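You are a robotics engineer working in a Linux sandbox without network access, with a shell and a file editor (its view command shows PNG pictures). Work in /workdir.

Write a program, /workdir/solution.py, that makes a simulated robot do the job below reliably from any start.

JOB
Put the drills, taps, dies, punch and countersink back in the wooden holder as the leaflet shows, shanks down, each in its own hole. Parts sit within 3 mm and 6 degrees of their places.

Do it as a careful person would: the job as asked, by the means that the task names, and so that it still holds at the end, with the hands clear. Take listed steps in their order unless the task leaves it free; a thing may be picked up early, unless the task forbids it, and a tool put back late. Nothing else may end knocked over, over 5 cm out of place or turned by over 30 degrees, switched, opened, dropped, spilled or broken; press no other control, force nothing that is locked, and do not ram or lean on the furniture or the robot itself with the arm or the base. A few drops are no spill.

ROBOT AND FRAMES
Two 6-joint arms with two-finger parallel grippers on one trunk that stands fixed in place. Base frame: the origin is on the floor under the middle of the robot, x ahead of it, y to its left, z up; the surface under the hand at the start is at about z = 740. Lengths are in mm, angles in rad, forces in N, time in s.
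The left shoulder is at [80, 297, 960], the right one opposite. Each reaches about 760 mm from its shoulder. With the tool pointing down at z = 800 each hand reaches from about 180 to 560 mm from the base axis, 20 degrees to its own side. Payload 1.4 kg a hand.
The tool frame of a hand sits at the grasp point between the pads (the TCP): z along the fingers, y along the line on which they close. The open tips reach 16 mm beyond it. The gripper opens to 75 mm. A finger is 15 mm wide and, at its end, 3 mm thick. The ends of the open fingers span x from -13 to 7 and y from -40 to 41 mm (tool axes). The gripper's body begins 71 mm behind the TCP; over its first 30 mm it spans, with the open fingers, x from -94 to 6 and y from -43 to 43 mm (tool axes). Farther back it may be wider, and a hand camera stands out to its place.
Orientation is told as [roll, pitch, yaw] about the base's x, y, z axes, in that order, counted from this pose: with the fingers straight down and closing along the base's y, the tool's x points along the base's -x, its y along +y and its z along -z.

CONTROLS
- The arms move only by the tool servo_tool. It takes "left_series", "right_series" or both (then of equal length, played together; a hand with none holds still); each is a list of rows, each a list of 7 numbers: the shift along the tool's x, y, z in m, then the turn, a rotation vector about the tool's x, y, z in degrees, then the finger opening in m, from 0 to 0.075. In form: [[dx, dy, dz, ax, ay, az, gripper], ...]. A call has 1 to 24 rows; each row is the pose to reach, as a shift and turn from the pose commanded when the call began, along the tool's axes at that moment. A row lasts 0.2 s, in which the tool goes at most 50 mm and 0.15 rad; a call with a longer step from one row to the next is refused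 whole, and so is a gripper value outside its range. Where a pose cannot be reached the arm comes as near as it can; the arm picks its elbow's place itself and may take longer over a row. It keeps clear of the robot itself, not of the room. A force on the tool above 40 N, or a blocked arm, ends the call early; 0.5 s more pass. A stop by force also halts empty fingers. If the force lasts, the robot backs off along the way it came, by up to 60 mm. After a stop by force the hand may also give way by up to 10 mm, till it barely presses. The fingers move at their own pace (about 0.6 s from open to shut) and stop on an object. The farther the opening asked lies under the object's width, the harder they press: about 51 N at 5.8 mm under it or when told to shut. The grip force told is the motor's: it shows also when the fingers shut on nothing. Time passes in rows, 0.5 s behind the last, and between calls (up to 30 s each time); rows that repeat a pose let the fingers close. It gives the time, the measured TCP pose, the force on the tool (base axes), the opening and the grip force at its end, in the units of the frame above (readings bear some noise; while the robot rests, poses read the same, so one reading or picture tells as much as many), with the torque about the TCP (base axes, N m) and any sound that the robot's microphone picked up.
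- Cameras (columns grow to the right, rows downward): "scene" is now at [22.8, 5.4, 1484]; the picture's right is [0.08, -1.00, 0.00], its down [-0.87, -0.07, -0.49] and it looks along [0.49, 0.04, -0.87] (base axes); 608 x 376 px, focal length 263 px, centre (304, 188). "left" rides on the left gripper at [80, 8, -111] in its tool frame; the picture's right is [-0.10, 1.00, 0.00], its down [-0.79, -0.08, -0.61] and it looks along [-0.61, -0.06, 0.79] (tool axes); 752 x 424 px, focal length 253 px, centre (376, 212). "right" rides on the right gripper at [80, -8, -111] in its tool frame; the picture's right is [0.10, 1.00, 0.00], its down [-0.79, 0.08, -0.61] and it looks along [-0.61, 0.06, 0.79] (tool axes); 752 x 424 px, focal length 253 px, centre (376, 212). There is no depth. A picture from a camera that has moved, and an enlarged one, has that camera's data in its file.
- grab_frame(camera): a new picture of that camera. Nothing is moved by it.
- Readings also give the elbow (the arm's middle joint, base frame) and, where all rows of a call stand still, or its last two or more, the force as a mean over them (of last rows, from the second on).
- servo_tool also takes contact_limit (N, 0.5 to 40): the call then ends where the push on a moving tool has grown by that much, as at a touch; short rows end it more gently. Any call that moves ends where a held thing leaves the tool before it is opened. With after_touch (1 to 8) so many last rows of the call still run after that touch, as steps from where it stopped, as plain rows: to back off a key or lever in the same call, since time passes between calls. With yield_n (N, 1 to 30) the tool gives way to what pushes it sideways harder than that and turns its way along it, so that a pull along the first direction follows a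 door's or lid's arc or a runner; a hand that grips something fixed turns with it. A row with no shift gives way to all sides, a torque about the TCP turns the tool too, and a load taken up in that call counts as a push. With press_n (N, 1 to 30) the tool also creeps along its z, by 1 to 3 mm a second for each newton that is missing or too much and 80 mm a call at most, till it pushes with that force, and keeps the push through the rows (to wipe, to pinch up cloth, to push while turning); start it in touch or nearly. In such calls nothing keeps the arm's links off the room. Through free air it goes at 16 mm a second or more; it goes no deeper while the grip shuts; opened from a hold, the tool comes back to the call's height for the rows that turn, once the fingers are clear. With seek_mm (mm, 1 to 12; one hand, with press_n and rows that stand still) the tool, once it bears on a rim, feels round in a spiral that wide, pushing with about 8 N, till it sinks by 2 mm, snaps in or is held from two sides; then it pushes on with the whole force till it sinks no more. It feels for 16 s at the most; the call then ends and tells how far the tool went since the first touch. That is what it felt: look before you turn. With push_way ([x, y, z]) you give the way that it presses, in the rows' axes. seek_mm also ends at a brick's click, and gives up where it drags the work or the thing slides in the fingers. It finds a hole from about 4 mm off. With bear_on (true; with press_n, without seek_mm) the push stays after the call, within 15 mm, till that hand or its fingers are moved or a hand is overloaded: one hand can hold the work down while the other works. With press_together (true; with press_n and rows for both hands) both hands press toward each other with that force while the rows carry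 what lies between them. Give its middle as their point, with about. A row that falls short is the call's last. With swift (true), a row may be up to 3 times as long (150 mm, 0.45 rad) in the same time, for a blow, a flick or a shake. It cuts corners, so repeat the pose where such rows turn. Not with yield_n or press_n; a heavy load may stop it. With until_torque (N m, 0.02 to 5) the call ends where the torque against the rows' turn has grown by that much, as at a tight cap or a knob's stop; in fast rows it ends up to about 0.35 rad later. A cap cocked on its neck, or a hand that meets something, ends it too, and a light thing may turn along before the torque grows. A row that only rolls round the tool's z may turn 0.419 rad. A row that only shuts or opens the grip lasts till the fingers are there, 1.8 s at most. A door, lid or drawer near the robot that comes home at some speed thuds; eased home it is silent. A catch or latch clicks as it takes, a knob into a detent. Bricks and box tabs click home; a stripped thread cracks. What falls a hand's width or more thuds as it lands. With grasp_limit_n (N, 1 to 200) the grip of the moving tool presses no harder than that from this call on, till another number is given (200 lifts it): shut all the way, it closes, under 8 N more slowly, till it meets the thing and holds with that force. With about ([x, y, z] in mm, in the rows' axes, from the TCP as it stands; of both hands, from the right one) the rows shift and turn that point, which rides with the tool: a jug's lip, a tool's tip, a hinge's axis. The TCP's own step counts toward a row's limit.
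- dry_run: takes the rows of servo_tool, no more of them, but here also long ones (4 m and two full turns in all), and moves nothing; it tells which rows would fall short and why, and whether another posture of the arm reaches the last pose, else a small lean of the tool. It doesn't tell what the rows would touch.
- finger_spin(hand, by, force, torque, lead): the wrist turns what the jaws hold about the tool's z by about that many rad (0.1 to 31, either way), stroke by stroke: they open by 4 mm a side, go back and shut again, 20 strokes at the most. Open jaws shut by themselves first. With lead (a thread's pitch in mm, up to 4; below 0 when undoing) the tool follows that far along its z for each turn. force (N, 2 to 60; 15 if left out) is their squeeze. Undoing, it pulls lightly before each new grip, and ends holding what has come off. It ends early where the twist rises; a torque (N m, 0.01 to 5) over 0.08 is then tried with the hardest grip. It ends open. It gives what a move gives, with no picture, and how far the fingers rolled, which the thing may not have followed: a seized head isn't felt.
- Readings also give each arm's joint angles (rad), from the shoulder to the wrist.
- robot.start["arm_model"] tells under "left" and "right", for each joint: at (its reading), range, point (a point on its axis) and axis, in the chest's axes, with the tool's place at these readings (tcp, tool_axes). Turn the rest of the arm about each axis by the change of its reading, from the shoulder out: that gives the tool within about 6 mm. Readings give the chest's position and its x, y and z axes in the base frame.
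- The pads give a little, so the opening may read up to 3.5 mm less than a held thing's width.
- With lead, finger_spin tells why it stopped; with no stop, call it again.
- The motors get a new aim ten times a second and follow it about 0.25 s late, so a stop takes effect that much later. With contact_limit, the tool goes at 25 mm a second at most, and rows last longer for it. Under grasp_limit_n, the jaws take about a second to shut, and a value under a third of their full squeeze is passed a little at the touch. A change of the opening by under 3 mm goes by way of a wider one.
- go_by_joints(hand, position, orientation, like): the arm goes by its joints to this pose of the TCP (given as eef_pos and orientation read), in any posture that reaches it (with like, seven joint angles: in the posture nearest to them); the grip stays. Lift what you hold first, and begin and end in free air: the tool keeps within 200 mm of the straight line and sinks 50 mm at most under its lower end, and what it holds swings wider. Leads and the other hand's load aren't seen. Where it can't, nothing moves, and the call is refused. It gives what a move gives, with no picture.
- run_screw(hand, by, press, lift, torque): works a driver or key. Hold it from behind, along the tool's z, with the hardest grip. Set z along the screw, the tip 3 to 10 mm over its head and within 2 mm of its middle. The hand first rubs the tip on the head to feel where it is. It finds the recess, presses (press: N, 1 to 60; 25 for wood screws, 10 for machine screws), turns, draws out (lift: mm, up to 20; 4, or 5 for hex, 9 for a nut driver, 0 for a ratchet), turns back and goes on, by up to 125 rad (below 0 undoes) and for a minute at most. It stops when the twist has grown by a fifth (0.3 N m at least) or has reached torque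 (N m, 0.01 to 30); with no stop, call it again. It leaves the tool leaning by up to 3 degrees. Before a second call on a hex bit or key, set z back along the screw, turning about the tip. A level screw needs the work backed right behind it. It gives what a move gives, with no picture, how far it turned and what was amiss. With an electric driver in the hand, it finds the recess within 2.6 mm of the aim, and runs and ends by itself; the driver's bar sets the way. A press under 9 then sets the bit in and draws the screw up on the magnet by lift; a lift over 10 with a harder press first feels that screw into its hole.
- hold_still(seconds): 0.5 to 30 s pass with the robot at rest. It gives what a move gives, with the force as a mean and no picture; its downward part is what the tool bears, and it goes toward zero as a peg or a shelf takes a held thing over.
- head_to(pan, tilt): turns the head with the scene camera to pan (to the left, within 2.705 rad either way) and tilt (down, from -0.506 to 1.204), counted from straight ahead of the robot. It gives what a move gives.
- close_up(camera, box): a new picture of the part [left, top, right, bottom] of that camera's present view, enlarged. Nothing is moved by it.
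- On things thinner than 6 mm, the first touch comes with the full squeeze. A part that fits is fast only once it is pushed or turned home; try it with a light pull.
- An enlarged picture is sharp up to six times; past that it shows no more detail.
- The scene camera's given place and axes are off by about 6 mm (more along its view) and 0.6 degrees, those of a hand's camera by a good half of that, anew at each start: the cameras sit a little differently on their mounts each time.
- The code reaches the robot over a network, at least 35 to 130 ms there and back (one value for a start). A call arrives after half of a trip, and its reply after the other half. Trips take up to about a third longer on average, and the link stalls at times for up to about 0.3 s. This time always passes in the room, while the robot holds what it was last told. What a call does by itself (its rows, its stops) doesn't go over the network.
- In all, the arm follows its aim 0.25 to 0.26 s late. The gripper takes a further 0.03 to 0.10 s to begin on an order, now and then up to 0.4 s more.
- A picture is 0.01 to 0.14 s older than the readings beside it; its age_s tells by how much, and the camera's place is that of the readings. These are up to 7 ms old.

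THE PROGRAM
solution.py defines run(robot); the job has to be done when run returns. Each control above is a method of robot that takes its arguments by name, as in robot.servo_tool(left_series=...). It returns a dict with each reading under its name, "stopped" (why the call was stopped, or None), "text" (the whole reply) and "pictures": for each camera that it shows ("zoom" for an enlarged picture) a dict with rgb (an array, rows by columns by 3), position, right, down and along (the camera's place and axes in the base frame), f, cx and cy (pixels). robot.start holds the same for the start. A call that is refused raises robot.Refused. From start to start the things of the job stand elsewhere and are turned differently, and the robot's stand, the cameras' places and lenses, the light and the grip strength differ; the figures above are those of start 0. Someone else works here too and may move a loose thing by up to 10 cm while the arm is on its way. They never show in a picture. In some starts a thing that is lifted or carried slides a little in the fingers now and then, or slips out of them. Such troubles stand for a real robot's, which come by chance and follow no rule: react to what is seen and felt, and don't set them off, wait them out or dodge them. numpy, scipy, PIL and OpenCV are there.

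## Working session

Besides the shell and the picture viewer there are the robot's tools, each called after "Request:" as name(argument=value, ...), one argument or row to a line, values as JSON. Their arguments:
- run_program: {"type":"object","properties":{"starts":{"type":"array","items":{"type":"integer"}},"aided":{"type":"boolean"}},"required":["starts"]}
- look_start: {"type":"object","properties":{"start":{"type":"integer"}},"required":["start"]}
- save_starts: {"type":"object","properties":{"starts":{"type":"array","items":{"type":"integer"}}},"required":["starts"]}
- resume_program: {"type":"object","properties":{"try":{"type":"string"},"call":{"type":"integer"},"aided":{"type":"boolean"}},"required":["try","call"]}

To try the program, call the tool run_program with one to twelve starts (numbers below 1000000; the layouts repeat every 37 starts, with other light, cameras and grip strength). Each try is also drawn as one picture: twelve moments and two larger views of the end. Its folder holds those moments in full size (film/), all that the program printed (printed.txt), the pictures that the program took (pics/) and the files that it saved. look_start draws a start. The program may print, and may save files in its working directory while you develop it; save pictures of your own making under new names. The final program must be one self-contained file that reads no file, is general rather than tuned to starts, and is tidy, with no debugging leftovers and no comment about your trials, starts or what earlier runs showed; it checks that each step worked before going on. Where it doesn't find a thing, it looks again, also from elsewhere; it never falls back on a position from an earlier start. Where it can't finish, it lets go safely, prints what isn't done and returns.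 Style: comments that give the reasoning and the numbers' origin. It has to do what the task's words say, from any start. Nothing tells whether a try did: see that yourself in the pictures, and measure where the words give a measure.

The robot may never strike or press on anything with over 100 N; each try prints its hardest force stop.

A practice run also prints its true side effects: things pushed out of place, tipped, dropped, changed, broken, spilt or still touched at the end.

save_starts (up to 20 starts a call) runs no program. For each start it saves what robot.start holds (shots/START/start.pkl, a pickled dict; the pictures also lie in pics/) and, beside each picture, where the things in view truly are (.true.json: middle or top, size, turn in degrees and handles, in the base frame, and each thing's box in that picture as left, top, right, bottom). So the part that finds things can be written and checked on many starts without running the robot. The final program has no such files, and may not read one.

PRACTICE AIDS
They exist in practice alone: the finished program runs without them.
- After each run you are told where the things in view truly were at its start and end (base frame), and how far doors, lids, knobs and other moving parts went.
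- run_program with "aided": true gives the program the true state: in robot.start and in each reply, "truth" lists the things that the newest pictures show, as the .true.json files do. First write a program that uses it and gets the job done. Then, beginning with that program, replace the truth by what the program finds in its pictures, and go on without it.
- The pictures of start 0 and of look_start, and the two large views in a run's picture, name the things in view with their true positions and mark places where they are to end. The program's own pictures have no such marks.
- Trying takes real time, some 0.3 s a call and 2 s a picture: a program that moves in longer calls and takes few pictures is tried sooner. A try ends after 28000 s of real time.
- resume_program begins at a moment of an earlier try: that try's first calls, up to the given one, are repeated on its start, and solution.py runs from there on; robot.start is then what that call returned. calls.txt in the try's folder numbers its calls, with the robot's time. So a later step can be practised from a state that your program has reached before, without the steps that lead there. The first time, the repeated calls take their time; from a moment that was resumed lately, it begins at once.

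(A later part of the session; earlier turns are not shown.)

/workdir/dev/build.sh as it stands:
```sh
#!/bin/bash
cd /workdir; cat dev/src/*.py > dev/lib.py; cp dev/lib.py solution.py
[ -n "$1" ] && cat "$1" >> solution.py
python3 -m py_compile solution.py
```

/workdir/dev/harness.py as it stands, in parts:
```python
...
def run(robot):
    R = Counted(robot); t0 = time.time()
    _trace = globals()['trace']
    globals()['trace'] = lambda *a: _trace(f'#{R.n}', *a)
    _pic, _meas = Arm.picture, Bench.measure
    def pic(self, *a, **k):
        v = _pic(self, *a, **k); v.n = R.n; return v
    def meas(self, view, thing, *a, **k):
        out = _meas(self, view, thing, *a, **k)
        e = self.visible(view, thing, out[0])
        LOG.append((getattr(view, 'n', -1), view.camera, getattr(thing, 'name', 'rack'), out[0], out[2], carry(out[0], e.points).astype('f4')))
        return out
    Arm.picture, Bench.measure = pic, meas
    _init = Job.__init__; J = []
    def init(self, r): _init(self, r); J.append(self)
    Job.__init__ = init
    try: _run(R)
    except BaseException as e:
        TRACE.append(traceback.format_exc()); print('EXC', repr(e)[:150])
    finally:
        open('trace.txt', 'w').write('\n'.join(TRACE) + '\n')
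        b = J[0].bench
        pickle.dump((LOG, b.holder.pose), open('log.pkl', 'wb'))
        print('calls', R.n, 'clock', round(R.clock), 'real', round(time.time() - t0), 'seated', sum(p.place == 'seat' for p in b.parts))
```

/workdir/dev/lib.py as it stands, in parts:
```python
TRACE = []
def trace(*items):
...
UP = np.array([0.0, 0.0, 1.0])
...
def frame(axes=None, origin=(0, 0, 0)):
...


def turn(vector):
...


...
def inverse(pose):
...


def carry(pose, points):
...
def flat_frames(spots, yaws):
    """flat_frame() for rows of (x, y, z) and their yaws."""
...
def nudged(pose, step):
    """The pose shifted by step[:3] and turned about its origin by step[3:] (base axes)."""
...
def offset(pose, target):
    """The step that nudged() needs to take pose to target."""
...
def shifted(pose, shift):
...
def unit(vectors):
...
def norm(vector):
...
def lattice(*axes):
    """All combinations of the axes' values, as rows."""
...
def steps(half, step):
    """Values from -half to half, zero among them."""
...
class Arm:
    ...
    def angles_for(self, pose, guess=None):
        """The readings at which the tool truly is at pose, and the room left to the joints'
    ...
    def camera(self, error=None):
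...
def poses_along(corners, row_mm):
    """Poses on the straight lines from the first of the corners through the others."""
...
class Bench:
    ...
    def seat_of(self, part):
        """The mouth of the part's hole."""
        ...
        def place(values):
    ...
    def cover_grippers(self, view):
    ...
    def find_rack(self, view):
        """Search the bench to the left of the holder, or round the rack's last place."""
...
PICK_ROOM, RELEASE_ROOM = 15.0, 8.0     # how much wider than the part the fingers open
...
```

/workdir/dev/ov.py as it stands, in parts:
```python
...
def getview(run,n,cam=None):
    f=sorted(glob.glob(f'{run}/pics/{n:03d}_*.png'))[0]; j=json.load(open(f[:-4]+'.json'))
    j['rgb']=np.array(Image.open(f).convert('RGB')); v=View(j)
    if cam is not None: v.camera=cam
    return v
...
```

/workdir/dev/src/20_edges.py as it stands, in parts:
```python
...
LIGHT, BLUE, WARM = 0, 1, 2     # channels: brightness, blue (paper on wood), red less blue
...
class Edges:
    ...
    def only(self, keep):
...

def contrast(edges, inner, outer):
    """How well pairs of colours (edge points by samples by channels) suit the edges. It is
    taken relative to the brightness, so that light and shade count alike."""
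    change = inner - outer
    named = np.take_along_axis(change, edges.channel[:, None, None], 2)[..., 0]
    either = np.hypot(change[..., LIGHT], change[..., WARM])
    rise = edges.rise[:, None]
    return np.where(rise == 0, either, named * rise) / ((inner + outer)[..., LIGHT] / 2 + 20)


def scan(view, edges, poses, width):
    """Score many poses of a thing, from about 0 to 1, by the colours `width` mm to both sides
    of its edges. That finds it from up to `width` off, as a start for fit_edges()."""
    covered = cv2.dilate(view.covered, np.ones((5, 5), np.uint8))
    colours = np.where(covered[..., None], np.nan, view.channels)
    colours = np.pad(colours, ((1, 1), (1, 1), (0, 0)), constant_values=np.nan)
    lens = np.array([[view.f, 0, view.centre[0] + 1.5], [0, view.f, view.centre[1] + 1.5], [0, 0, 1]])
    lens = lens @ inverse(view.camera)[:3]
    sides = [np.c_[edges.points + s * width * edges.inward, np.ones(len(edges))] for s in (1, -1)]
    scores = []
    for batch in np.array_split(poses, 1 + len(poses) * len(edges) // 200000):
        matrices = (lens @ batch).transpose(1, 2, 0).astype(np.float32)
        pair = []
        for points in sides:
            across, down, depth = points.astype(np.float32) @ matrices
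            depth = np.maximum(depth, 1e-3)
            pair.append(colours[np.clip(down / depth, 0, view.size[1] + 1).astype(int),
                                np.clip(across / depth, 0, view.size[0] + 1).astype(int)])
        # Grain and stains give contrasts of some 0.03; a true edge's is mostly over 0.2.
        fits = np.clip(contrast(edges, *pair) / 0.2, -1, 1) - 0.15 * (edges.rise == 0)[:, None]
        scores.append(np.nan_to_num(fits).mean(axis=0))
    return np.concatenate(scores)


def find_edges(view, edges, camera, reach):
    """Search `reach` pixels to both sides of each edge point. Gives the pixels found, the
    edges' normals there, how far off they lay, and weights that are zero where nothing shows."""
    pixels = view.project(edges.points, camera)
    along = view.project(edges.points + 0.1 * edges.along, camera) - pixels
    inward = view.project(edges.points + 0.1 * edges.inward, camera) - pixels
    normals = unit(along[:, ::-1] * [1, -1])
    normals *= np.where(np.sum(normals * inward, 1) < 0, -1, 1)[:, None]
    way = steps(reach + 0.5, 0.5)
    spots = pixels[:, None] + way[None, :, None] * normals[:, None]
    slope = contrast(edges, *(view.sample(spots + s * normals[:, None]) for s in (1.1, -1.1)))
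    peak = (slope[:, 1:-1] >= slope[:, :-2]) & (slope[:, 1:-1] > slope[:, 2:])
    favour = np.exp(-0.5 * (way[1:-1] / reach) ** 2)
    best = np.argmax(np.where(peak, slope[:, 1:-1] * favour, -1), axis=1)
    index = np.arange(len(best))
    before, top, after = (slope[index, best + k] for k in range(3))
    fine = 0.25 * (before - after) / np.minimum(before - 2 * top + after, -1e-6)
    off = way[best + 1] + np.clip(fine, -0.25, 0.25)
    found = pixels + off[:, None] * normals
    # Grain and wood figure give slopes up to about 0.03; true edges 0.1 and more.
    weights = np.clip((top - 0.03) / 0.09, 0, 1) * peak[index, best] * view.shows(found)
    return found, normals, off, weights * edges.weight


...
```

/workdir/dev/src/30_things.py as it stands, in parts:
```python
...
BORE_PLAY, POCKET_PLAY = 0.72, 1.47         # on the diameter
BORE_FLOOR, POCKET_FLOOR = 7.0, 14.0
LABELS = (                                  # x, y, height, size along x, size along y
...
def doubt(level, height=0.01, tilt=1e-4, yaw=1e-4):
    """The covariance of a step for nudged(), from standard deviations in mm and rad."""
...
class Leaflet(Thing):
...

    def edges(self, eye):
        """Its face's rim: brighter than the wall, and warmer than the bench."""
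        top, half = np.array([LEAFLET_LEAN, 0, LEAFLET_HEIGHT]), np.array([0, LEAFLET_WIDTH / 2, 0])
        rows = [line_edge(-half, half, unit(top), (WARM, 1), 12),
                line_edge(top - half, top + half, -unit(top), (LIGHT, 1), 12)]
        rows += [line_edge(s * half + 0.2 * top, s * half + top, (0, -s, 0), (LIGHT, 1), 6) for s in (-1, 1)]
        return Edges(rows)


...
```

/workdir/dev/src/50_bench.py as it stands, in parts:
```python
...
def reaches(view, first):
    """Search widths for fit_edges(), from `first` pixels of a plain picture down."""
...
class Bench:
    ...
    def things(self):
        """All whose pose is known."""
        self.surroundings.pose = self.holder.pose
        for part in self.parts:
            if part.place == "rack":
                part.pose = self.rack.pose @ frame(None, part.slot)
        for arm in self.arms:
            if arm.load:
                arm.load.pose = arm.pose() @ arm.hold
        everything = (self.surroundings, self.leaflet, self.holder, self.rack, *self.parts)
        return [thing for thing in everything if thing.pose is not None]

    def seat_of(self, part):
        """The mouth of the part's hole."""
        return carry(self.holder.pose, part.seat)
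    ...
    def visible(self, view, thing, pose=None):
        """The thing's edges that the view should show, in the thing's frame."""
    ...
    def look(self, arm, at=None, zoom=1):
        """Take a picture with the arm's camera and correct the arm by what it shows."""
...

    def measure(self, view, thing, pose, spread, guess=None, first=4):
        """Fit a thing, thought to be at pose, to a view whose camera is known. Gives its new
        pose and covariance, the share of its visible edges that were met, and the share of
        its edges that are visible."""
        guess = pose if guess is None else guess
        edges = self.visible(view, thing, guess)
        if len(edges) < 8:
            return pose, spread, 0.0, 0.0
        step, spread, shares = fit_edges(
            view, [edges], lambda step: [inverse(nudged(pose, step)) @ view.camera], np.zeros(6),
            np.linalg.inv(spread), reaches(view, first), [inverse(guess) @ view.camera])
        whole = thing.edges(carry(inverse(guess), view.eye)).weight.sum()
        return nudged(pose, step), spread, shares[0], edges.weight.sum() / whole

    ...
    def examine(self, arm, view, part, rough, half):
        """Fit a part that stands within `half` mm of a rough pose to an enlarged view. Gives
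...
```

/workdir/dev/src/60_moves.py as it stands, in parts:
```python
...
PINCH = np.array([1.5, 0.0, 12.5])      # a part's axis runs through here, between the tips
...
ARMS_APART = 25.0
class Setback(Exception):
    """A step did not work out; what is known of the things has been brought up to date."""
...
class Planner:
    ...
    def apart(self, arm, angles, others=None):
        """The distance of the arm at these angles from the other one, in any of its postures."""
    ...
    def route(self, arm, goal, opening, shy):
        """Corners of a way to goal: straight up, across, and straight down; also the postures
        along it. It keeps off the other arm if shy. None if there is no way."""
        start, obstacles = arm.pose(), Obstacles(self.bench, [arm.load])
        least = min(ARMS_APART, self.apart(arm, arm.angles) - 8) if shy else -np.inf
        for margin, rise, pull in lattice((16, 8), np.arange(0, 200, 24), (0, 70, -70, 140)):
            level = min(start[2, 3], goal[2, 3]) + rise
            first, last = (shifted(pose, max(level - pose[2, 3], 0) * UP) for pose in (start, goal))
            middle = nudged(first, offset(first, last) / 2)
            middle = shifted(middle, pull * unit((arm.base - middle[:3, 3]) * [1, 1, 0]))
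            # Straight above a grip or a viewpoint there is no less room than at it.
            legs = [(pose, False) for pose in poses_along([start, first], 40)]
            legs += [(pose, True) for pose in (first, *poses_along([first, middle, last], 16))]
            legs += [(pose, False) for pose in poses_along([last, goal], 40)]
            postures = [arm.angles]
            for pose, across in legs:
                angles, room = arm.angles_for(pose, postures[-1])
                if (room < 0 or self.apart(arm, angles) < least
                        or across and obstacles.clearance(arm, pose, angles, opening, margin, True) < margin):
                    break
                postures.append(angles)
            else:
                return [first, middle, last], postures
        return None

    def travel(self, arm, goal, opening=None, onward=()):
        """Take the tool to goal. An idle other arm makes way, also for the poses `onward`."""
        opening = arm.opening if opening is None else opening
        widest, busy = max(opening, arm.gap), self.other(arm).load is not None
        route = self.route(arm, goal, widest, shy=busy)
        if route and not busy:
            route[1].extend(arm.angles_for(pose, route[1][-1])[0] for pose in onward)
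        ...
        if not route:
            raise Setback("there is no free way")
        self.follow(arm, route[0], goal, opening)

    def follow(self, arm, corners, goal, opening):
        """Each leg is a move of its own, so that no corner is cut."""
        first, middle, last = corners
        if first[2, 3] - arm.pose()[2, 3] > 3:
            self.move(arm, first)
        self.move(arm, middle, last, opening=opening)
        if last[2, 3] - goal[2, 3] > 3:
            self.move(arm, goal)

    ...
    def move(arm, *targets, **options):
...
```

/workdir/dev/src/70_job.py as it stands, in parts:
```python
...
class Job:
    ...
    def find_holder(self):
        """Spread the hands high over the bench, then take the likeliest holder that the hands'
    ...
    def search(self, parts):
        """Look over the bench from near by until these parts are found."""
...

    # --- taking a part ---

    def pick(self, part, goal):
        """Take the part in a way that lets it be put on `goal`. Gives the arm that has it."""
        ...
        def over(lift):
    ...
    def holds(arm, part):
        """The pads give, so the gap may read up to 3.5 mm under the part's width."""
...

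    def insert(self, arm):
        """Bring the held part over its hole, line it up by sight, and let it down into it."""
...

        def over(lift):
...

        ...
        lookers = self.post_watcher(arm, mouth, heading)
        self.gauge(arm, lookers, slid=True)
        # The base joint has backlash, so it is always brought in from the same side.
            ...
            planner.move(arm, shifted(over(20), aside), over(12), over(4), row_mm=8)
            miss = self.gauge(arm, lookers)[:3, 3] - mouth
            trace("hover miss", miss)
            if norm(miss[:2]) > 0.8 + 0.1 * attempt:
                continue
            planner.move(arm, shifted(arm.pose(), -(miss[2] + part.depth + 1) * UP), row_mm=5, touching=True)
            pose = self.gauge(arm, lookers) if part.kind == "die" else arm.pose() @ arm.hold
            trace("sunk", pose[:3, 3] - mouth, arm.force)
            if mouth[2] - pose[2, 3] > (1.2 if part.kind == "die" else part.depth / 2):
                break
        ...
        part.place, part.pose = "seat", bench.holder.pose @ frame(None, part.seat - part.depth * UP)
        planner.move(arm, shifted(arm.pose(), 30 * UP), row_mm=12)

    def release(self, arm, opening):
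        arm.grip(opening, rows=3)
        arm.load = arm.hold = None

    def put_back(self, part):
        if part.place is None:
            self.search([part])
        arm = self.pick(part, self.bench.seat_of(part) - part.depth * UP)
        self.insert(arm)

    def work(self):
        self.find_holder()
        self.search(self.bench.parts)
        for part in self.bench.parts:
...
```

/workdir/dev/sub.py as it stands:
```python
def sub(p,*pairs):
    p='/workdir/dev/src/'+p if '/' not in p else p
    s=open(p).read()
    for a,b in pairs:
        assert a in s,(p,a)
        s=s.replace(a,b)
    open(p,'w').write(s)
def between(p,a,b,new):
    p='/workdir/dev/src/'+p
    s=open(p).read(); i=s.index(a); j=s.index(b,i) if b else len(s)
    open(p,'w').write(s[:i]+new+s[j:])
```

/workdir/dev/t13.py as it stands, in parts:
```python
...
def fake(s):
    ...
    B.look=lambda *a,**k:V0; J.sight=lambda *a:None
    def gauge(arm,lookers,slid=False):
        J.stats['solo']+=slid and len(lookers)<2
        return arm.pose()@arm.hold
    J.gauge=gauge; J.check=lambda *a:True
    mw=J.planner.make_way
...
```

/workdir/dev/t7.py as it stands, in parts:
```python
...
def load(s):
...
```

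View /workdir/dev/m.png

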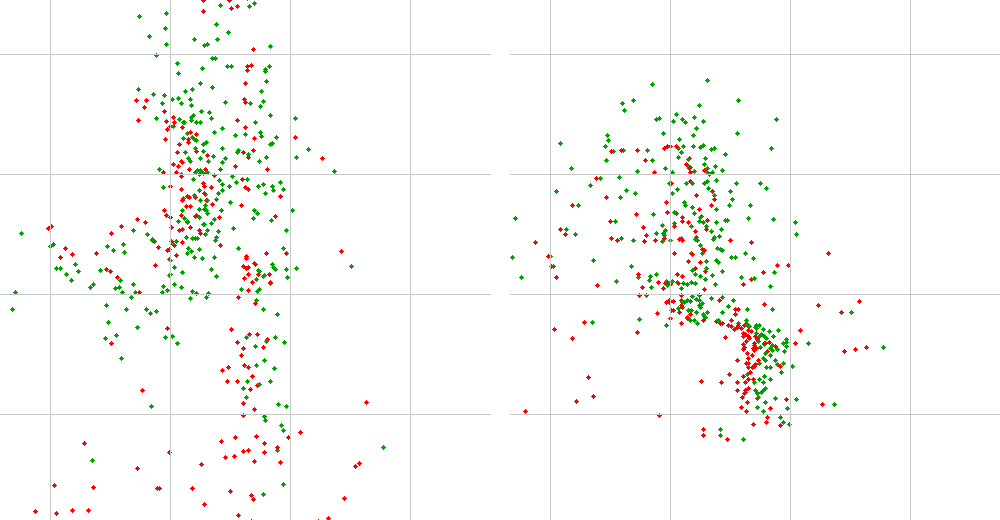

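```bash
cd /workdir/runs/018_start0; ls pics/*.png | xargs -n1 basename | tr '\n' ' ' | cut -c1-900; echo; sed -n '66,78p' calls.txt | tr '\n' ';'; tail -1 calls.txt
```

```text
000_left.png 000_right.png 000_scene.png 002_zoom.png 004_zoom.png 005_left.png 006_right.png 007_scene.png 008_zoom.png 009_zoom.png 010_zoom.png 011_zoom.png 012_zoom.png 013_zoom.png 014_zoom.png 015_zoom.png 016_zoom.png 017_zoom.png 018_zoom.png 020_zoom.png 021_zoom.png 023_left.png 024_zoom.png 028_zoom.png 034_left.png 036_right.png 037_zoom.png 038_zoom.png 041_zoom.png 042_zoom.png 044_zoom.png 045_zoom.png 047_zoom.png 048_zoom.png 051_zoom.png 052_zoom.png 054_zoom.png 055_zoom.png 057_zoom.png 058_zoom.png 067_left.png 068_zoom.png 071_zoom.png 078_left.png 080_zoom.png 081_zoom.png 083_zoom.png 084_zoom.png 086_zoom.png 087_zoom.png 090_zoom.png 091_zoom.png 093_zoom.png 094_zoom.png 096_zoom.png 097_zoom.png 100_zoom.png 101_zoom.png 107_left.png 108_zoom.png 

66 50.7 s servo_tool;67 52.1 s servo_tool;68 54.7 s servo_tool;69 55.7 s servo_tool;70 55.8 s grab_frame;71 55.9 s close_up;72 56.0 s close_up;73 57.5 s servo_tool;74 57.5 s close_up;75 57.7 s close_up;76 59.5 s servo_tool;77 59.6 s close_up;78 59.7 s close_up;96 75.0 s close_up
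```

```bash
cd /workdir/dev; python3 - <<'E'
from sub import *
sub('/workdir/dev/ov.py',("f=sorted(glob.glob(f'{run}/pics/{n:03d}_*.png'))[0];","""calls=[int(l.split()[0]) for l in open(run+'/calls.txt') if 'close_up' in l or 'grab_frame' in l]
    f=sorted(glob.glob(f'{run}/pics/*.png'),key=lambda f:int(f.split('/')[-1].split('_')[0]))[3:][calls.index(n)];"""))
E
python3 ov.py 018 1.3 3 71:drill:150 72:drill:150 74:drill:150 75:drill:150 96:drill:150 37:drill:150 && echo ok
```

```text
ok
```

View /workdir/dev/m.png

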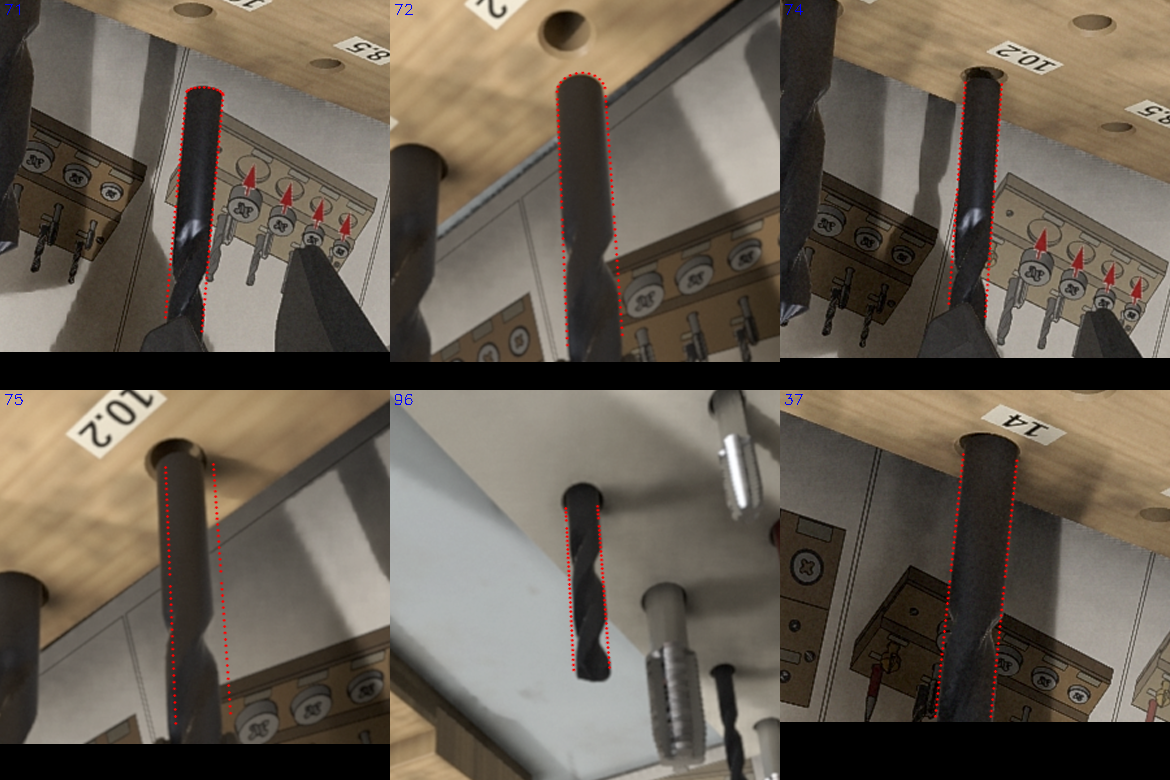

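```bash
cd /workdir/dev && python3 - <<'E'
from sub import *
between('20_edges.py','def contrast(','def scan(','''def contrast(edges, inner, outer):
    """How well pairs of colours (edge points by samples by channels) suit the edges: as it
    is, and relative to the brightness, so that light and shade count alike."""
    change = inner - outer
    named = np.take_along_axis(change, edges.channel[:, None, None], 2)[..., 0]
    rise = edges.rise[:, None]
    change = np.where(rise == 0, np.hypot(change[..., LIGHT], change[..., WARM]), named * rise)
    return change, change / ((inner + outer)[..., LIGHT] / 2 + 20)


''')
sub('20_edges.py',("contrast(edges, *pair) / 0.2","contrast(edges, *pair)[1] / 0.2"),
("    slope = contrast(edges, *(","    slope, relative = contrast(edges, *("),
("np.where(peak, slope[:, 1:-1] * favour, -1)","np.where(peak, relative[:, 1:-1] * favour, -1)"),
("np.clip((top - 0.03) / 0.09, 0, 1)","np.clip((relative[index, best + 1] - 0.035) / 0.1, 0, 1)"),
("up to about 0.03; true edges 0.1 and more","up to about 0.035; true edges 0.1 and more"))
sub('30_things.py',("BORE_FLOOR, POCKET_FLOOR = 7.0","BORE_FLOOR, POCKET_FLOOR = 8.0"),
("    def edges(self, eye):\n        toward = unit(eye * [1, 1, 0])","    def edges(self, eye):\n        toward = unit(eye * [1, 1, 0])"))
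sub('50_bench.py',("def measure(self, view, thing, pose, spread, guess=None, first=4):","def measure(self, view, thing, pose, spread, first=4, above=-1.0):"),
("""        pose and covariance, the share of its visible edges that were met, and the share of
        its edges that are visible.\"\"\"
        guess = pose if guess is None else guess
        edges = self.visible(view, thing, guess)
""","""        pose and covariance, the share of its visible edges that were met, and the share of
        its edges that are visible. Edges lower on it than `above` are left out.\"\"\"
        edges = self.visible(view, thing, pose)
        edges = edges.only(edges.points[:, 2] > above)
"""),(", reaches(view, first), [inverse(guess) @ view.camera])",", reaches(view, first))"),("inverse(guess), view.eye)).weight","inverse(pose), view.eye)).weight"))
between('60_moves.py','        least = min(ARMS_APART, self.apart','            postures = [arm.angles]','''        least = min(ARMS_APART / 2, self.apart(arm, arm.angles) - 8) if shy else -np.inf

        def raised(pose, level):
            """Straight above it, as near to that height as the arm reaches."""
            lifts = np.arange(max(level - pose[2, 3], 0), 0, -12)
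            return next((higher for higher in (shifted(pose, lift * UP) for lift in lifts)
                         if arm.angles_for(higher)[1] > 0.02), pose)

        for margin, rise, pull in lattice((16, 8), np.arange(0, 200, 24), (0, 60, -60, 130)):
            level = min(start[2, 3], goal[2, 3]) + rise
            first, last = raised(start, level), raised(goal, level)
            corners = [first, *(nudged(first, share * offset(first, last)) for share in (0.25, 0.75)), last]
            for corner in corners[1:3]:
                corner[:3, 3] += pull * unit((arm.base - corner[:3, 3]) * [1, 1, 0])
                corner[2, 3] = max(corner[2, 3], level)
            # Straight above a grip or a viewpoint there is no less room than at it.
            legs = [(pose, False) for pose in poses_along([start, first], 40)]
            legs += [(pose, True) for pose in (first, *poses_along(corners, 16))]
            legs += [(pose, False) for pose in poses_along([last, goal], 40)]
''')
sub('60_moves.py',("return [first, middle, last], postures","return corners, postures"),
("""        first, middle, last = corners
        if first[2, 3] - arm.pose()[2, 3] > 3:
            self.move(arm, first)
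        self.move(arm, middle, last, opening=opening)
        if last[2, 3] - goal[2, 3] > 3:""","""        if corners[0][2, 3] - arm.pose()[2, 3] > 3:
            self.move(arm, corners[0])
        self.move(arm, *corners[1:], opening=opening)
        if corners[-1][2, 3] - goal[2, 3] > 3:"""))
between('70_job.py','        if part.place == "rack":\n            if bench.rack not','    # --- taking a part','''        if part.place == "rack":
            if bench.rack not in view.anchors:
                raise Setback("the rack is not where it was")
        else:
            share, part.pose = bench.examine(arm, view, part, part.pose, 10)
            if not share:
                part.place = part.pose = None
                raise Setback(f"the {part.name} is not where it was")

''')
between('70_job.py','    def gauge(','    def insert(','''    def views_of_load(self, arm, lookers):
        foot = (arm.pose() @ arm.hold)[:3, 3]
        return [self.bench.look(looker, foot, np.clip(norm(looker.camera()[:3, 3] - foot) / 90, 2.5, 4))
                for looker in lookers]

    def fit_load(self, arm, views, pose, spread, above=-1.0):
        """Fit the held part to the views, and note how it sits in the fingers if they show it."""
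        shares = []
        for view in views:
            pose, spread, share, _ = self.bench.measure(view, arm.load, pose, spread, 2, above)
            shares.append(share)
        trace("load", shares, [len(view.anchors) for view in views], offset(arm.pose() @ arm.hold, pose)[:3], np.degrees(offset(arm.pose() @ arm.hold, pose)[3:5]))
        if min(shares) > 0.3:
            arm.hold = inverse(arm.pose()) @ pose
        return min(shares) > 0.3

    def gauge(self, arm, lookers):
        """Measure afresh how the part sits in the fingers. It may have slid, or swung about the
        line between the pads, so all such poses are tried first."""
        views = self.views_of_load(arm, lookers)
        pose = arm.pose() @ arm.hold

        def likeliest(poses, width, costs):
            models = [self.bench.visible(view, arm.load, pose) for view in views]
            scores = sum(scan(view, edges, poses, width) for view, edges in zip(views, models) if len(edges))
            return poses[np.argmax(scores - costs)]

        grid = lattice(np.arange(-6, 30, 1.5), np.radians(steps(30, 1.5)))
        swings = [frame(turn([0, swing, 0]), PINCH - turn([0, swing, 0]) @ PINCH) for swing in grid[:, 1]]
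        slides = flat_frames(np.outer(-grid[:, 0], UP), 0)
        pose = likeliest(arm.pose() @ np.array(swings) @ arm.hold @ slides, 1.5, np.abs(grid) @ (0.002, 0.1))
        shifts = lattice(steps(3, 1), steps(3, 1), steps(3, 1))
        pose = likeliest(flat_frames(shifts, 0) @ pose, 1.0, 0.005 * np.linalg.norm(shifts, axis=1))
        if not self.fit_load(arm, views, pose, doubt(2, 2, 0.03)):
            raise Setback(f"the {arm.load.name} cannot be made out in the fingers")

    def track(self, arm, lookers):
        """Where the held part's foot is, or None if the part has shifted in the fingers. The
        foot's rim is not used, as it cannot be told from the hole's close under it."""
        views = self.views_of_load(arm, lookers)
        if self.fit_load(arm, views, arm.pose() @ arm.hold, doubt(0.4, 0.2, 0.004), above=2.0):
            return (arm.pose() @ arm.hold)[:3, 3]
        return None

''')
sub('70_job.py',("self.gauge(arm, lookers, slid=True)","self.gauge(arm, lookers)"),
("            miss = self.gauge(arm, lookers)[:3, 3] - mouth\n","""            foot = self.track(arm, lookers)
            if foot is None:
                planner.move(arm, over(25))
                self.gauge(arm, lookers)
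                continue
            miss = foot - mouth
"""),
("""            pose = self.gauge(arm, lookers) if part.kind == "die" else arm.pose() @ arm.hold
""","""            bench.look(arm, mouth, 2.5)
            pose = arm.pose() @ arm.hold
"""),("(1.2 if part.kind == \"die\" else part.depth / 2)","(-1.5 if part.kind == \"die\" else part.depth / 2)"))
sub('/workdir/dev/t13.py',("J.gauge=gauge;","J.gauge=lambda a,l:gauge(a,l,True); J.track=lambda a,l:gauge(a,l)[:3,3];"))
E
./build.sh dev/harness.py; export OMP_NUM_THREADS=1 OPENBLAS_NUM_THREADS=1
(timeout 570 python3 -W ignore t13.py 2 5 0 > /tmp/a.txt 2>&1 &  timeout 570 python3 -W ignore t13.py 6 12 25 > /tmp/b.txt 2>&1; wait); cat /tmp/a.txt /tmp/b.txt | sed 's/moves [0-9]* //; s/there is no free way/NOWAY/g' | cut -c1-200
```

```text
2 solo 0 way 6 minapart 34 16 []
5 solo 0 way 4 minapart 19 13 []
0 solo 0 way 5 minapart 14 13 []
6 solo 0 way 5 minapart 28 14 []
12 solo 0 way 6 minapart 39 13 []
25 solo 0 way 6 minapart 31 13 []
```

Request:
run_program(
  starts=[0],
)

```text
start 0: the program ran to its end; ended at 152 s after 175 calls; force stops 0; side effects: none; picture: runs/019_start0/film.png
truly, at the start (base frame, mm): smallest twist drill middle [397.0, 228.0, 782.0], turned -80.0 degrees; smallest thread tap middle [303.0, 253.0, 773.0], turned -40.0 degrees; small twist drill middle [310.0, 212.0, 784.0], turned 0.0 degrees; small thread tap middle [389.0, 269.0, 780.0], turned 40.0 degrees; large twist drill middle [433.0, 277.0, 789.0], turned 80.0 degrees; large thread tap middle [440.0, 235.0, 782.0], turned 120.0 degrees; largest twist drill middle [259.0, 246.0, 798.0], turned 160.0 degrees; largest thread tap middle [353.0, 220.0, 785.0], turned -160.0 degrees; red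 dot punch middle [346.0, 261.0, 789.0], turned -120.0 degrees; gold countersink middle [250.0, 107.0, 767.0], turned 87.0 degrees; smallest thread die middle [273.0, -131.0, 744.0], turned -139.0 degrees; small thread die middle [247.0, -198.0, 745.0], turned -114.0 degrees; large thread die middle [233.0, -3.0, 747.0], turned -75.0 degrees; largest thread die middle [354.0, -313.0, 749.0], turned -5.0 degrees; white wash rack middle [350.0, 240.0, 752.0], turned -80.0 degrees; leaflet middle [543.0, 22.0, 887.0], turned -89.0 degrees
truly, at the end (base frame, mm): smallest twist drill middle [442.0, 83.0, 785.0], turned -96.0 degrees; smallest thread tap middle [302.0, 253.0, 773.0], turned -40.0 degrees; small twist drill middle [442.0, 37.0, 787.0], turned 6.0 degrees; small thread tap middle [389.0, 269.0, 780.0], turned 40.0 degrees; large twist drill middle [442.0, -15.0, 792.0], turned 44.0 degrees; large thread tap middle [440.0, 235.0, 782.0], turned 120.0 degrees; largest twist drill middle [442.0, -73.0, 802.0], turned 152.0 degrees; largest thread tap middle [353.0, 220.0, 785.0], turned -148.0 degrees; red dot punch middle [442.0, -126.0, 792.0], turned -138.0 degrees; gold countersink middle [250.0, 107.0, 767.0], turned 87.0 degrees; smallest thread die middle [273.0, -131.0, 744.0], turned -139.0 degrees; small thread die middle [247.0, -198.0, 745.0], turned -114.0 degrees; large thread die middle [233.0, -3.0, 747.0], turned -75.0 degrees; largest thread die middle [354.0, -313.0, 749.0], turned -5.0 degrees; white wash rack middle [349.0, 240.0, 752.0], turned -80.0 degrees; pin link middle [313.0, -434.0, 760.0], turned -95.0 degrees
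EXC Setback('the left arm was stopped: stopped in row 1 (left hand): the held thing left the tool; the commanded pose is now the measured one')
calls 175 clock 152 real 179 seated 5
```

```bash
cd /workdir/dev; cat > tr.sh <<'E'
#!/bin/bash
# tr.sh RUN [from-pattern]: compact trace
grep -v "^ " /workdir/runs/$1*/trace.txt | sed -n "/${2:-grip}/,\$p" | grep -v "orient" | cut -c1-${3:-110}
E
chmod +x tr.sh; ./tr.sh 019
```

```text
#23 grip 14 mm drill 16 [left [30 -35.83]]
#30 pick miss [-1.32 1.33 0.04] [0.04 -0 0.45]
#31 gap 14 mm drill 12.8
#40 load [0.61 0.95] [1 1] [-0.26 0.63 1.02] [0.76 0.59]
#43 load [0.49 0.85] [1 1] [-0.11 0.15 0] [-0.04 -0.04]
#43 hover miss [-1.19 0.91 -0.08]
#46 load [0.49 0.73] [1 1] [0 0.05 0] [-0.02 -0.03]
#46 hover miss [2.26 2.25 2.52]
#49 load [0.48 0.85] [1 1] [0 -0.07 0] [0 -0.01]
#49 hover miss [-0.41 1.67 3.5]
#52 load [0.49 0.93] [1 1] [0.19 -0.27 -0] [0.02 -0]
#52 hover miss [0.75 0.48 2.59]
#54 sunk [1.2 -1.14 -23.87] [0 1.4 2.4]
#56 grip 10.2 mm drill 17 [left [30 -3.98]]
#64 pick miss [-0.42 -1.17 -2.27] [0.08 0.15 -0.47]
#65 gap 10.2 mm drill 8.8
#72 load [0.96 0.58] [1 1] [-0.46 0.76 2.13] [0.25 -0.02]
#75 load [0.95 0.56] [1 1] [-0.09 0.05 0] [-0.03 0.03]
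#75 hover miss [-0.08 1.39 3.2]
#78 load [0.95 0.51] [1 1] [-0 0 0] [-0.01 0.05]
#78 hover miss [1.12 0.96 3.76]
#81 load [0.96 0.6] [1 1] [0.01 -0.03 -0] [-0.01 0.01]
#81 hover miss [-0.35 -1.38 3.44]
#84 load [0.95 0.63] [1 1] [0.07 -0.08 0] [-0 0.02]
#84 hover miss [-0.21 0.62 3.41]
#86 sunk [0.3 -0.65 -23.39] [0.4 0 2.8]
#88 grip 8.5 mm drill 16 [left [30 -39.7]]
#95 pick miss [1.02 -0.03 1.37] [0.04 -0.76 -0.05]
#96 gap 8.5 mm drill 7.1
#102 load [1 0.66] [1 1] [-1.01 0.64 1.57] [0.52 0.11]
#105 load [1 0.82] [1 1] [0.13 -0.17 -0] [-0 0.03]
#105 hover miss [-1.37 1.49 2.29]
#108 load [1 0.82] [1 1] [-0.1 0.05 0] [-0.02 -0]
#108 hover miss [0.44 1.11 2.22]
#111 load [1 0.79] [1 1] [-0.05 0.04 -0] [-0 0]
#111 hover miss [0.54 0.48 2.8]
#113 sunk [0.51 -0.08 -23.32] [0.6 0.9 1.9]
#115 grip 6.8 mm drill 17 [left [30 -12.33]]
#122 pick miss [1.11 -0.13 2.18] [-0.04 -0.45 0.53]
#123 gap 6.8 mm drill 5.5
#130 load [0.98 0.82] [2 1] [-0.38 0.13 1.48] [-0.44 0.54]
#133 load [0.97 0.9] [2 1] [0.08 -0.03 -0] [0.02 0]
#133 hover miss [-0.65 0.25 3.23]
#135 sunk [0.24 -0.28 -23.2] [2 -0.2 3.5]
#137 grip punch 16 [left [30 -8.44]]
#144 pick miss [-0.89 0.75 -0.79] [0.29 -0.32 -0.41]
#145 gap punch 8.3
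#155 load [0.99 0.5] [1 1] [-0.3 0.21 0.71] [-0.17 0.19]
#158 load [0.97 0.53] [1 1] [0.03 0.03 -0] [0.12 0.16]
#158 hover miss [3.77 -2.38 9.11]
#161 load [0.94 0.53] [1 1] [-0.07 -0 0] [-0.03 0.07]
#161 hover miss [0.78 0.14 2.09]
#163 sunk [0.29 -0.29 -23.9] [0.3 0.9 2.5]
#165 grip M16 tap 16 [left [30 -15.68]]
#172 pick miss [0.1 1.16 1.28] [-0.27 -0.4 0.66]
#173 gap M16 tap 14.6
#175 STOPPED 175 stopped in row 1 (left hand): the held thing left the tool; the commanded pose is now the mea
Traceback (most recent call last):
<run_path>.Setback: the left arm was stopped: stopped in row 1 (left hand): the held thing left the tool; the 
```

```bash
cd /workdir/dev && python3 - <<'E'
from sub import *
sub('70_job.py',("0.8 + 0.1 * attempt","1.0 + 0.1 * attempt"),
("""        planner.move(arm, shifted(arm.pose(), 30 * UP), row_mm=12)

    def release""","""        planner.move(arm, shifted(arm.pose(), 30 * UP), row_mm=12)
        self.check(part, lookers)

    def check(self, part, lookers):
        \"\"\"See that the part sits in its place.\"\"\"
        bench = self.bench
        pose, spread, shares = part.pose, doubt(1, 3, 0.05), []
        for looker in lookers:
            view = bench.look(looker, bench.seat_of(part), 2.5)
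            pose, spread, share, _ = bench.measure(view, part, pose, spread, 3)
            shares.append(share)
        step = offset(part.pose, pose)
        trace("check", part.name, shares, step[:3], np.degrees(step[3:5]))

    def release"""),
("""            if bench.rack not in view.anchors:
                raise Setback("the rack is not where it was")""","""            if bench.rack not in view.anchors:
                view = bench.look(arm)
                bench.cover_grippers(view)
                bench.find_rack(view)
                raise Setback("the rack is not where it was")"""))
between('70_job.py','    def put_back(',None,'''    def recover(self):
        """After a setback: if a part has left the fingers, look whether it fell into a hole."""
        bench = self.bench
        for arm in bench.arms:
            part = arm.load
            if part and ("left the tool" in str(arm.stopped) or not self.holds(arm, part)):
                trace("LOST", part.name, carry(inverse(bench.holder.pose), (arm.pose() @ arm.hold)[:3, 3]), arm.gap)
                self.release(arm, 2 * part.radius + PICK_ROOM)
                part.place = part.pose = None
                self.planner.move(arm, shifted(arm.pose(), 30 * UP))
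                bench.look(arm)
                if part.racked:
                    pose = bench.rack.pose @ frame(None, part.slot)
                    view = bench.look(arm, carry(pose, 30 * UP), 2)
                    score = scan(view, bench.visible(view, part, pose), pose[None], 2)[0]
                    trace("in slot", score)
                    if score > 0.5:
                        part.place = "rack"

    def put_back(self, part):
        for attempt in range(5):
            try:
                if part.place is None:
                    self.search([part])
                if part.place is None:
                    return
                if part.place != "hand":
                    self.pick(part, self.bench.seat_of(part) - part.depth * UP)
                self.insert(next(arm for arm in self.bench.arms if arm.load))
                return
            except Setback as setback:
                trace("SETBACK", str(setback))
                self.recover()
        raise Setback("giving up")

    def work(self):
        self.find_holder()
        self.search(self.bench.parts)
        for part in self.bench.parts:
            self.put_back(part)


def run(robot):
    Job(robot).work()
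''')
sub('/workdir/dev/harness.py',("sum(p.place == 'seat' for p in b.parts))","sum(p.place == 'seat' for p in b.parts), 'setbacks', sum('SETBACK' in l for l in TRACE), 'lost', sum('LOST' in l for l in TRACE))"))
E
./build.sh dev/harness.py
```

```text
(no output)
```

Request:
run_program(
  starts=[0,1,3,4],
)

```text
start 0: the program ran to its end; ended at 415 s after 482 calls; force stops 0; side effects: none; picture: runs/020_start0/film.png
truly, at the start (base frame, mm): smallest twist drill middle [397.0, 228.0, 782.0], turned -80.0 degrees; smallest thread tap middle [303.0, 253.0, 773.0], turned -40.0 degrees; small twist drill middle [310.0, 212.0, 784.0], turned 0.0 degrees; small thread tap middle [389.0, 269.0, 780.0], turned 40.0 degrees; large twist drill middle [433.0, 277.0, 789.0], turned 80.0 degrees; large thread tap middle [440.0, 235.0, 782.0], turned 120.0 degrees; largest twist drill middle [259.0, 246.0, 798.0], turned 160.0 degrees; largest thread tap middle [353.0, 220.0, 785.0], turned -160.0 degrees; red dot punch middle [346.0, 261.0, 789.0], turned -120.0 degrees; gold countersink middle [250.0, 107.0, 767.0], turned 87.0 degrees; smallest thread die middle [273.0, -131.0, 744.0], turned -139.0 degrees; small thread die middle [247.0, -198.0, 745.0], turned -114.0 degrees; large thread die middle [233.0, -3.0, 747.0], turned -75.0 degrees; largest thread die middle [354.0, -313.0, 749.0], turned -5.0 degrees; white wash rack middle [350.0, 240.0, 752.0], turned -80.0 degrees; leaflet middle [543.0, 22.0, 887.0], turned -89.0 degrees
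truly, at the end (base frame, mm): smallest twist drill middle [442.0, 84.0, 785.0], turned -101.0 degrees; smallest thread tap middle [400.0, 83.0, 776.0], turned -29.0 degrees; small twist drill middle [442.0, 37.0, 787.0], turned 7.0 degrees; small thread tap middle [400.0, 38.0, 783.0], turned 8.0 degrees; large twist drill middle [442.0, -15.0, 792.0], turned 43.0 degrees; large thread tap middle [400.0, -14.0, 785.0], turned 88.0 degrees; smallest thread die middle [352.0, 84.0, 759.0], turned -154.0 degrees; small thread die middle [352.0, 39.0, 760.0], turned -142.0 degrees; large thread die middle [352.0, -14.0, 762.0], turned -120.0 degrees; largest thread die middle [352.0, -72.0, 764.0], turned 13.0 degrees; white wash rack middle [349.0, 240.0, 752.0], turned -80.0 degrees; leaflet middle [543.0, 22.0, 887.0], turned -89.0 degrees; door lever middle [39.0, 472.0, 1021.0], turned to -0.0 degrees (shut 0.0, open 40.0)
truly, parts that move: door lever turns from 0 (shut) to 40 (open) degrees: -0 at the start, -0 to -0 on the way, -0 at the end
calls 482 clock 414 real 618 seated 14 setbacks 1 lost 0

start 1: the program ran to its end; ended at 33 s after 55 calls; force stops 0; side effects: taps drill16 is still touched; picture: runs/020_start1/film.png
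truly, at the start (base frame, mm): smallest twist drill middle [456.0, 143.0, 782.0], turned -100.0 degrees; smallest thread tap middle [377.0, 200.0, 773.0], turned -60.0 degrees; small twist drill middle [370.0, 158.0, 784.0], turned -20.0 degrees; small thread tap middle [464.0, 184.0, 780.0], turned 20.0 degrees; large twist drill middle [507.0, 176.0, 789.0], turned 60.0 degrees; large thread tap middle [500.0, 135.0, 782.0], turned 100.0 degrees; largest twist drill middle [334.0, 207.0, 798.0], turned 140.0 degrees; largest thread tap middle [413.0, 150.0, 785.0], turned 180.0 degrees; red dot punch middle [420.0, 192.0, 789.0], turned -140.0 degrees; gold countersink middle [371.0, 298.0, 767.0], turned 131.0 degrees; smallest thread die middle [383.0, -20.0, 744.0], turned 73.0 degrees; small thread die middle [545.0, -213.0, 745.0], turned 22.0 degrees; large thread die middle [518.0, -280.0, 747.0], turned 86.0 degrees; largest thread die middle [371.0, -174.0, 749.0], turned -91.0 degrees; white wash rack middle [417.0, 171.0, 752.0], turned -100.0 degrees; door lever middle [139.0, 472.0, 1021.0], turned to -0.0 degrees (shut 0.0, open 40.0)
truly, at the end (base frame, mm): smallest twist drill middle [456.0, 143.0, 782.0], turned -100.0 degrees; smallest thread tap middle [377.0, 200.0, 773.0], turned -60.0 degrees; small twist drill middle [370.0, 158.0, 784.0], turned -20.0 degrees; small thread tap middle [464.0, 184.0, 780.0], turned 20.0 degrees; large twist drill middle [507.0, 176.0, 789.0], turned 60.0 degrees; large thread tap middle [500.0, 135.0, 782.0], turned 100.0 degrees; largest twist drill middle [540.0, -70.0, 854.0], turned 123.0 degrees; largest thread tap middle [413.0, 150.0, 785.0], turned 180.0 degrees; red dot punch middle [420.0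, 192.0, 789.0], turned -140.0 degrees; gold countersink middle [371.0, 298.0, 767.0], turned 131.0 degrees; smallest thread die middle [383.0, -20.0, 744.0], turned 73.0 degrees; small thread die middle [545.0, -213.0, 745.0], turned 22.0 degrees; large thread die middle [518.0, -280.0, 747.0], turned 86.0 degrees; largest thread die middle [371.0, -174.0, 749.0], turned -91.0 degrees; leaflet middle [647.0, -43.0, 887.0], turned -88.0 degrees; white wash rack middle [417.0, 171.0, 752.0], turned -100.0 degrees
truly, parts that move: door lever turns from 0 (shut) to 40 (open) degrees: -0 at the start, -0 to -0 on the way, -0 at the end
EXC Setback('giving up')
calls 55 clock 33 real 109 seated 0 setbacks 5 lost 0

start 3: the program ran to its end; ended at 31 s after 52 calls; force stops 0; side effects: taps drill16 is still touched; picture: runs/020_start3/film.png
truly, at the start (base frame, mm): smallest twist drill middle [505.0, 382.0, 782.0], turned -104.0 degrees; smallest thread tap middle [429.0, 444.0, 773.0], turned -64.0 degrees; small twist drill middle [419.0, 403.0, 784.0], turned -24.0 degrees; small thread tap middle [515.0, 423.0, 780.0], turned 16.0 degrees; large twist drill middle [557.0, 413.0, 789.0], turned 56.0 degrees; large thread tap middle [547.0, 372.0, 782.0], turned 96.0 degrees; largest twist drill middle [386.0, 454.0, 798.0], turned 136.0 degrees; largest thread tap middle [462.0, 393.0, 785.0], turned 176.0 degrees; red dot punch middle [472.0, 434.0, 789.0], turned -144.0 degrees; gold countersink middle [313.0, 116.0, 767.0], turned 157.0 degrees; smallest thread die middle [554.0, -145.0, 744.0], turned 49.0 degrees; small thread die middle [462.0, -8.0, 745.0], turned 38.0 degrees; large thread die middle [385.0, 146.0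, 747.0], turned 59.0 degrees; largest thread die middle [372.0, -14.0, 749.0], turned 11.0 degrees; pin link middle [345.0, -228.0, 760.0], turned -83.0 degrees; pin link middle [413.0, -234.0, 760.0], turned -95.0 degrees
truly, at the end (base frame, mm): smallest twist drill middle [505.0, 382.0, 782.0], turned -104.0 degrees; small twist drill middle [419.0, 403.0, 784.0], turned -24.0 degrees; small thread tap middle [514.0, 423.0, 780.0], turned 16.0 degrees; large twist drill middle [557.0, 413.0, 789.0], turned 56.0 degrees; large thread tap middle [547.0, 372.0, 782.0], turned 96.0 degrees; largest twist drill middle [541.0, 128.0, 850.0], turned 92.0 degrees; largest thread tap middle [462.0, 393.0, 785.0], turned 176.0 degrees; red dot punch middle [472.0, 434.0, 789.0], turned -144.0 degrees; gold countersink middle [313.0, 116.0, 767.0], turned 157.0 degrees; smallest thread die middle [554.0, -145.0, 744.0], turned 49.0 degrees; small thread die middle [462.0, -8.0, 745.0], turned 38.0 degrees; large thread die middle [385.0, 146.0, 747.0], turned 59.0 degrees; largest thread die middle [372.0, -14.0, 749.0], turned 11.0 degrees; leaflet middle [678.0, 140.0, 887.0], turned -92.0 degrees; pin link middle [345.0, -228.0, 760.0], turned -83.0 degrees; pin link middle [481.0, -228.0, 760.0], turned -87.0 degrees
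EXC Setback('giving up')
calls 52 clock 31 real 103 seated 0 setbacks 5 lost 0

start 4: the program ran to its end; ended at 43 s after 65 calls; force stops 0; side effects: taps drill16 is still touched; picture: runs/020_start4/film.png
truly, at the start (base frame, mm): smallest twist drill middle [397.0, 244.0, 782.0], turned -54.0 degrees; smallest thread tap middle [301.0, 226.0, 773.0], turned -14.0 degrees; small twist drill middle [326.0, 192.0, 784.0], turned 26.0 degrees; small thread tap middle [373.0, 278.0, 780.0], turned 66.0 degrees; large twist drill middle [408.0, 304.0, 789.0], turned 106.0 degrees; large thread tap middle [433.0, 270.0, 782.0], turned 146.0 degrees; largest twist drill middle [266.0, 200.0, 798.0], turned -174.0 degrees; largest thread tap middle [362.0, 218.0, 785.0], turned -134.0 degrees; red dot punch middle [337.0, 252.0, 789.0], turned -94.0 degrees; gold countersink middle [205.0, 201.0, 767.0], turned -40.0 degrees; smallest thread die middle [277.0, -27.0, 744.0], turned -96.0 degrees; small thread die middle [422.0, -141.0, 745.0], turned 82.0 degrees; large thread die middle [246.0, 48.0, 747.0], turned -156.0 degrees; largest thread die middle [356.0, -125.0, 749.0], turned -116.0 degrees; door lever middle [39.0, 522.0, 1021.0], turned to -0.0 degrees (shut 0.0, open 40.0); leaflet middle [545.0, 60.0, 887.0], turned -89.0 degrees
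truly, at the end (base frame, mm): smallest twist drill middle [397.0, 244.0, 782.0], turned -54.0 degrees; smallest thread tap middle [301.0, 226.0, 773.0], turned -14.0 degrees; small twist drill middle [326.0, 192.0, 784.0], turned 26.0 degrees; small thread tap middle [373.0, 278.0, 780.0], turned 66.0 degrees; large twist drill middle [408.0, 304.0, 789.0], turned 106.0 degrees; large thread tap middle [433.0, 270.0, 782.0], turned 146.0 degrees; largest twist drill middle [442.0, -23.0, 852.0], turned 171.0 degrees; largest thread tap middle [362.0, 218.0, 785.0], turned -134.0 degrees; red dot punch middle [337.0, 252.0, 789.0], turned -94.0 degrees; gold countersink middle [205.0, 201.0, 767.0], turned -40.0 degrees; smallest thread die middle [277.0, -27.0, 744.0], turned -96.0 degrees; small thread die middle [422.0, -141.0, 745.0], turned 82.0 degrees; large thread die middle [246.0, 48.0, 747.0], turned -156.0 degrees; largest thread die middle [356.0, -125.0, 749.0], turned -116.0 degrees; leaflet middle [545.0, 60.0, 887.0], turned -89.0 degrees; pin link middle [245.0, -378.0, 760.0], turned -83.0 degrees
truly, parts that move: door lever turns from 0 (shut) to 40 (open) degrees: -0 at the start, -0 to -0 on the way, -0 at the end
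EXC Setback('giving up')
calls 65 clock 43 real 134 seated 0 setbacks 5 lost 0
```

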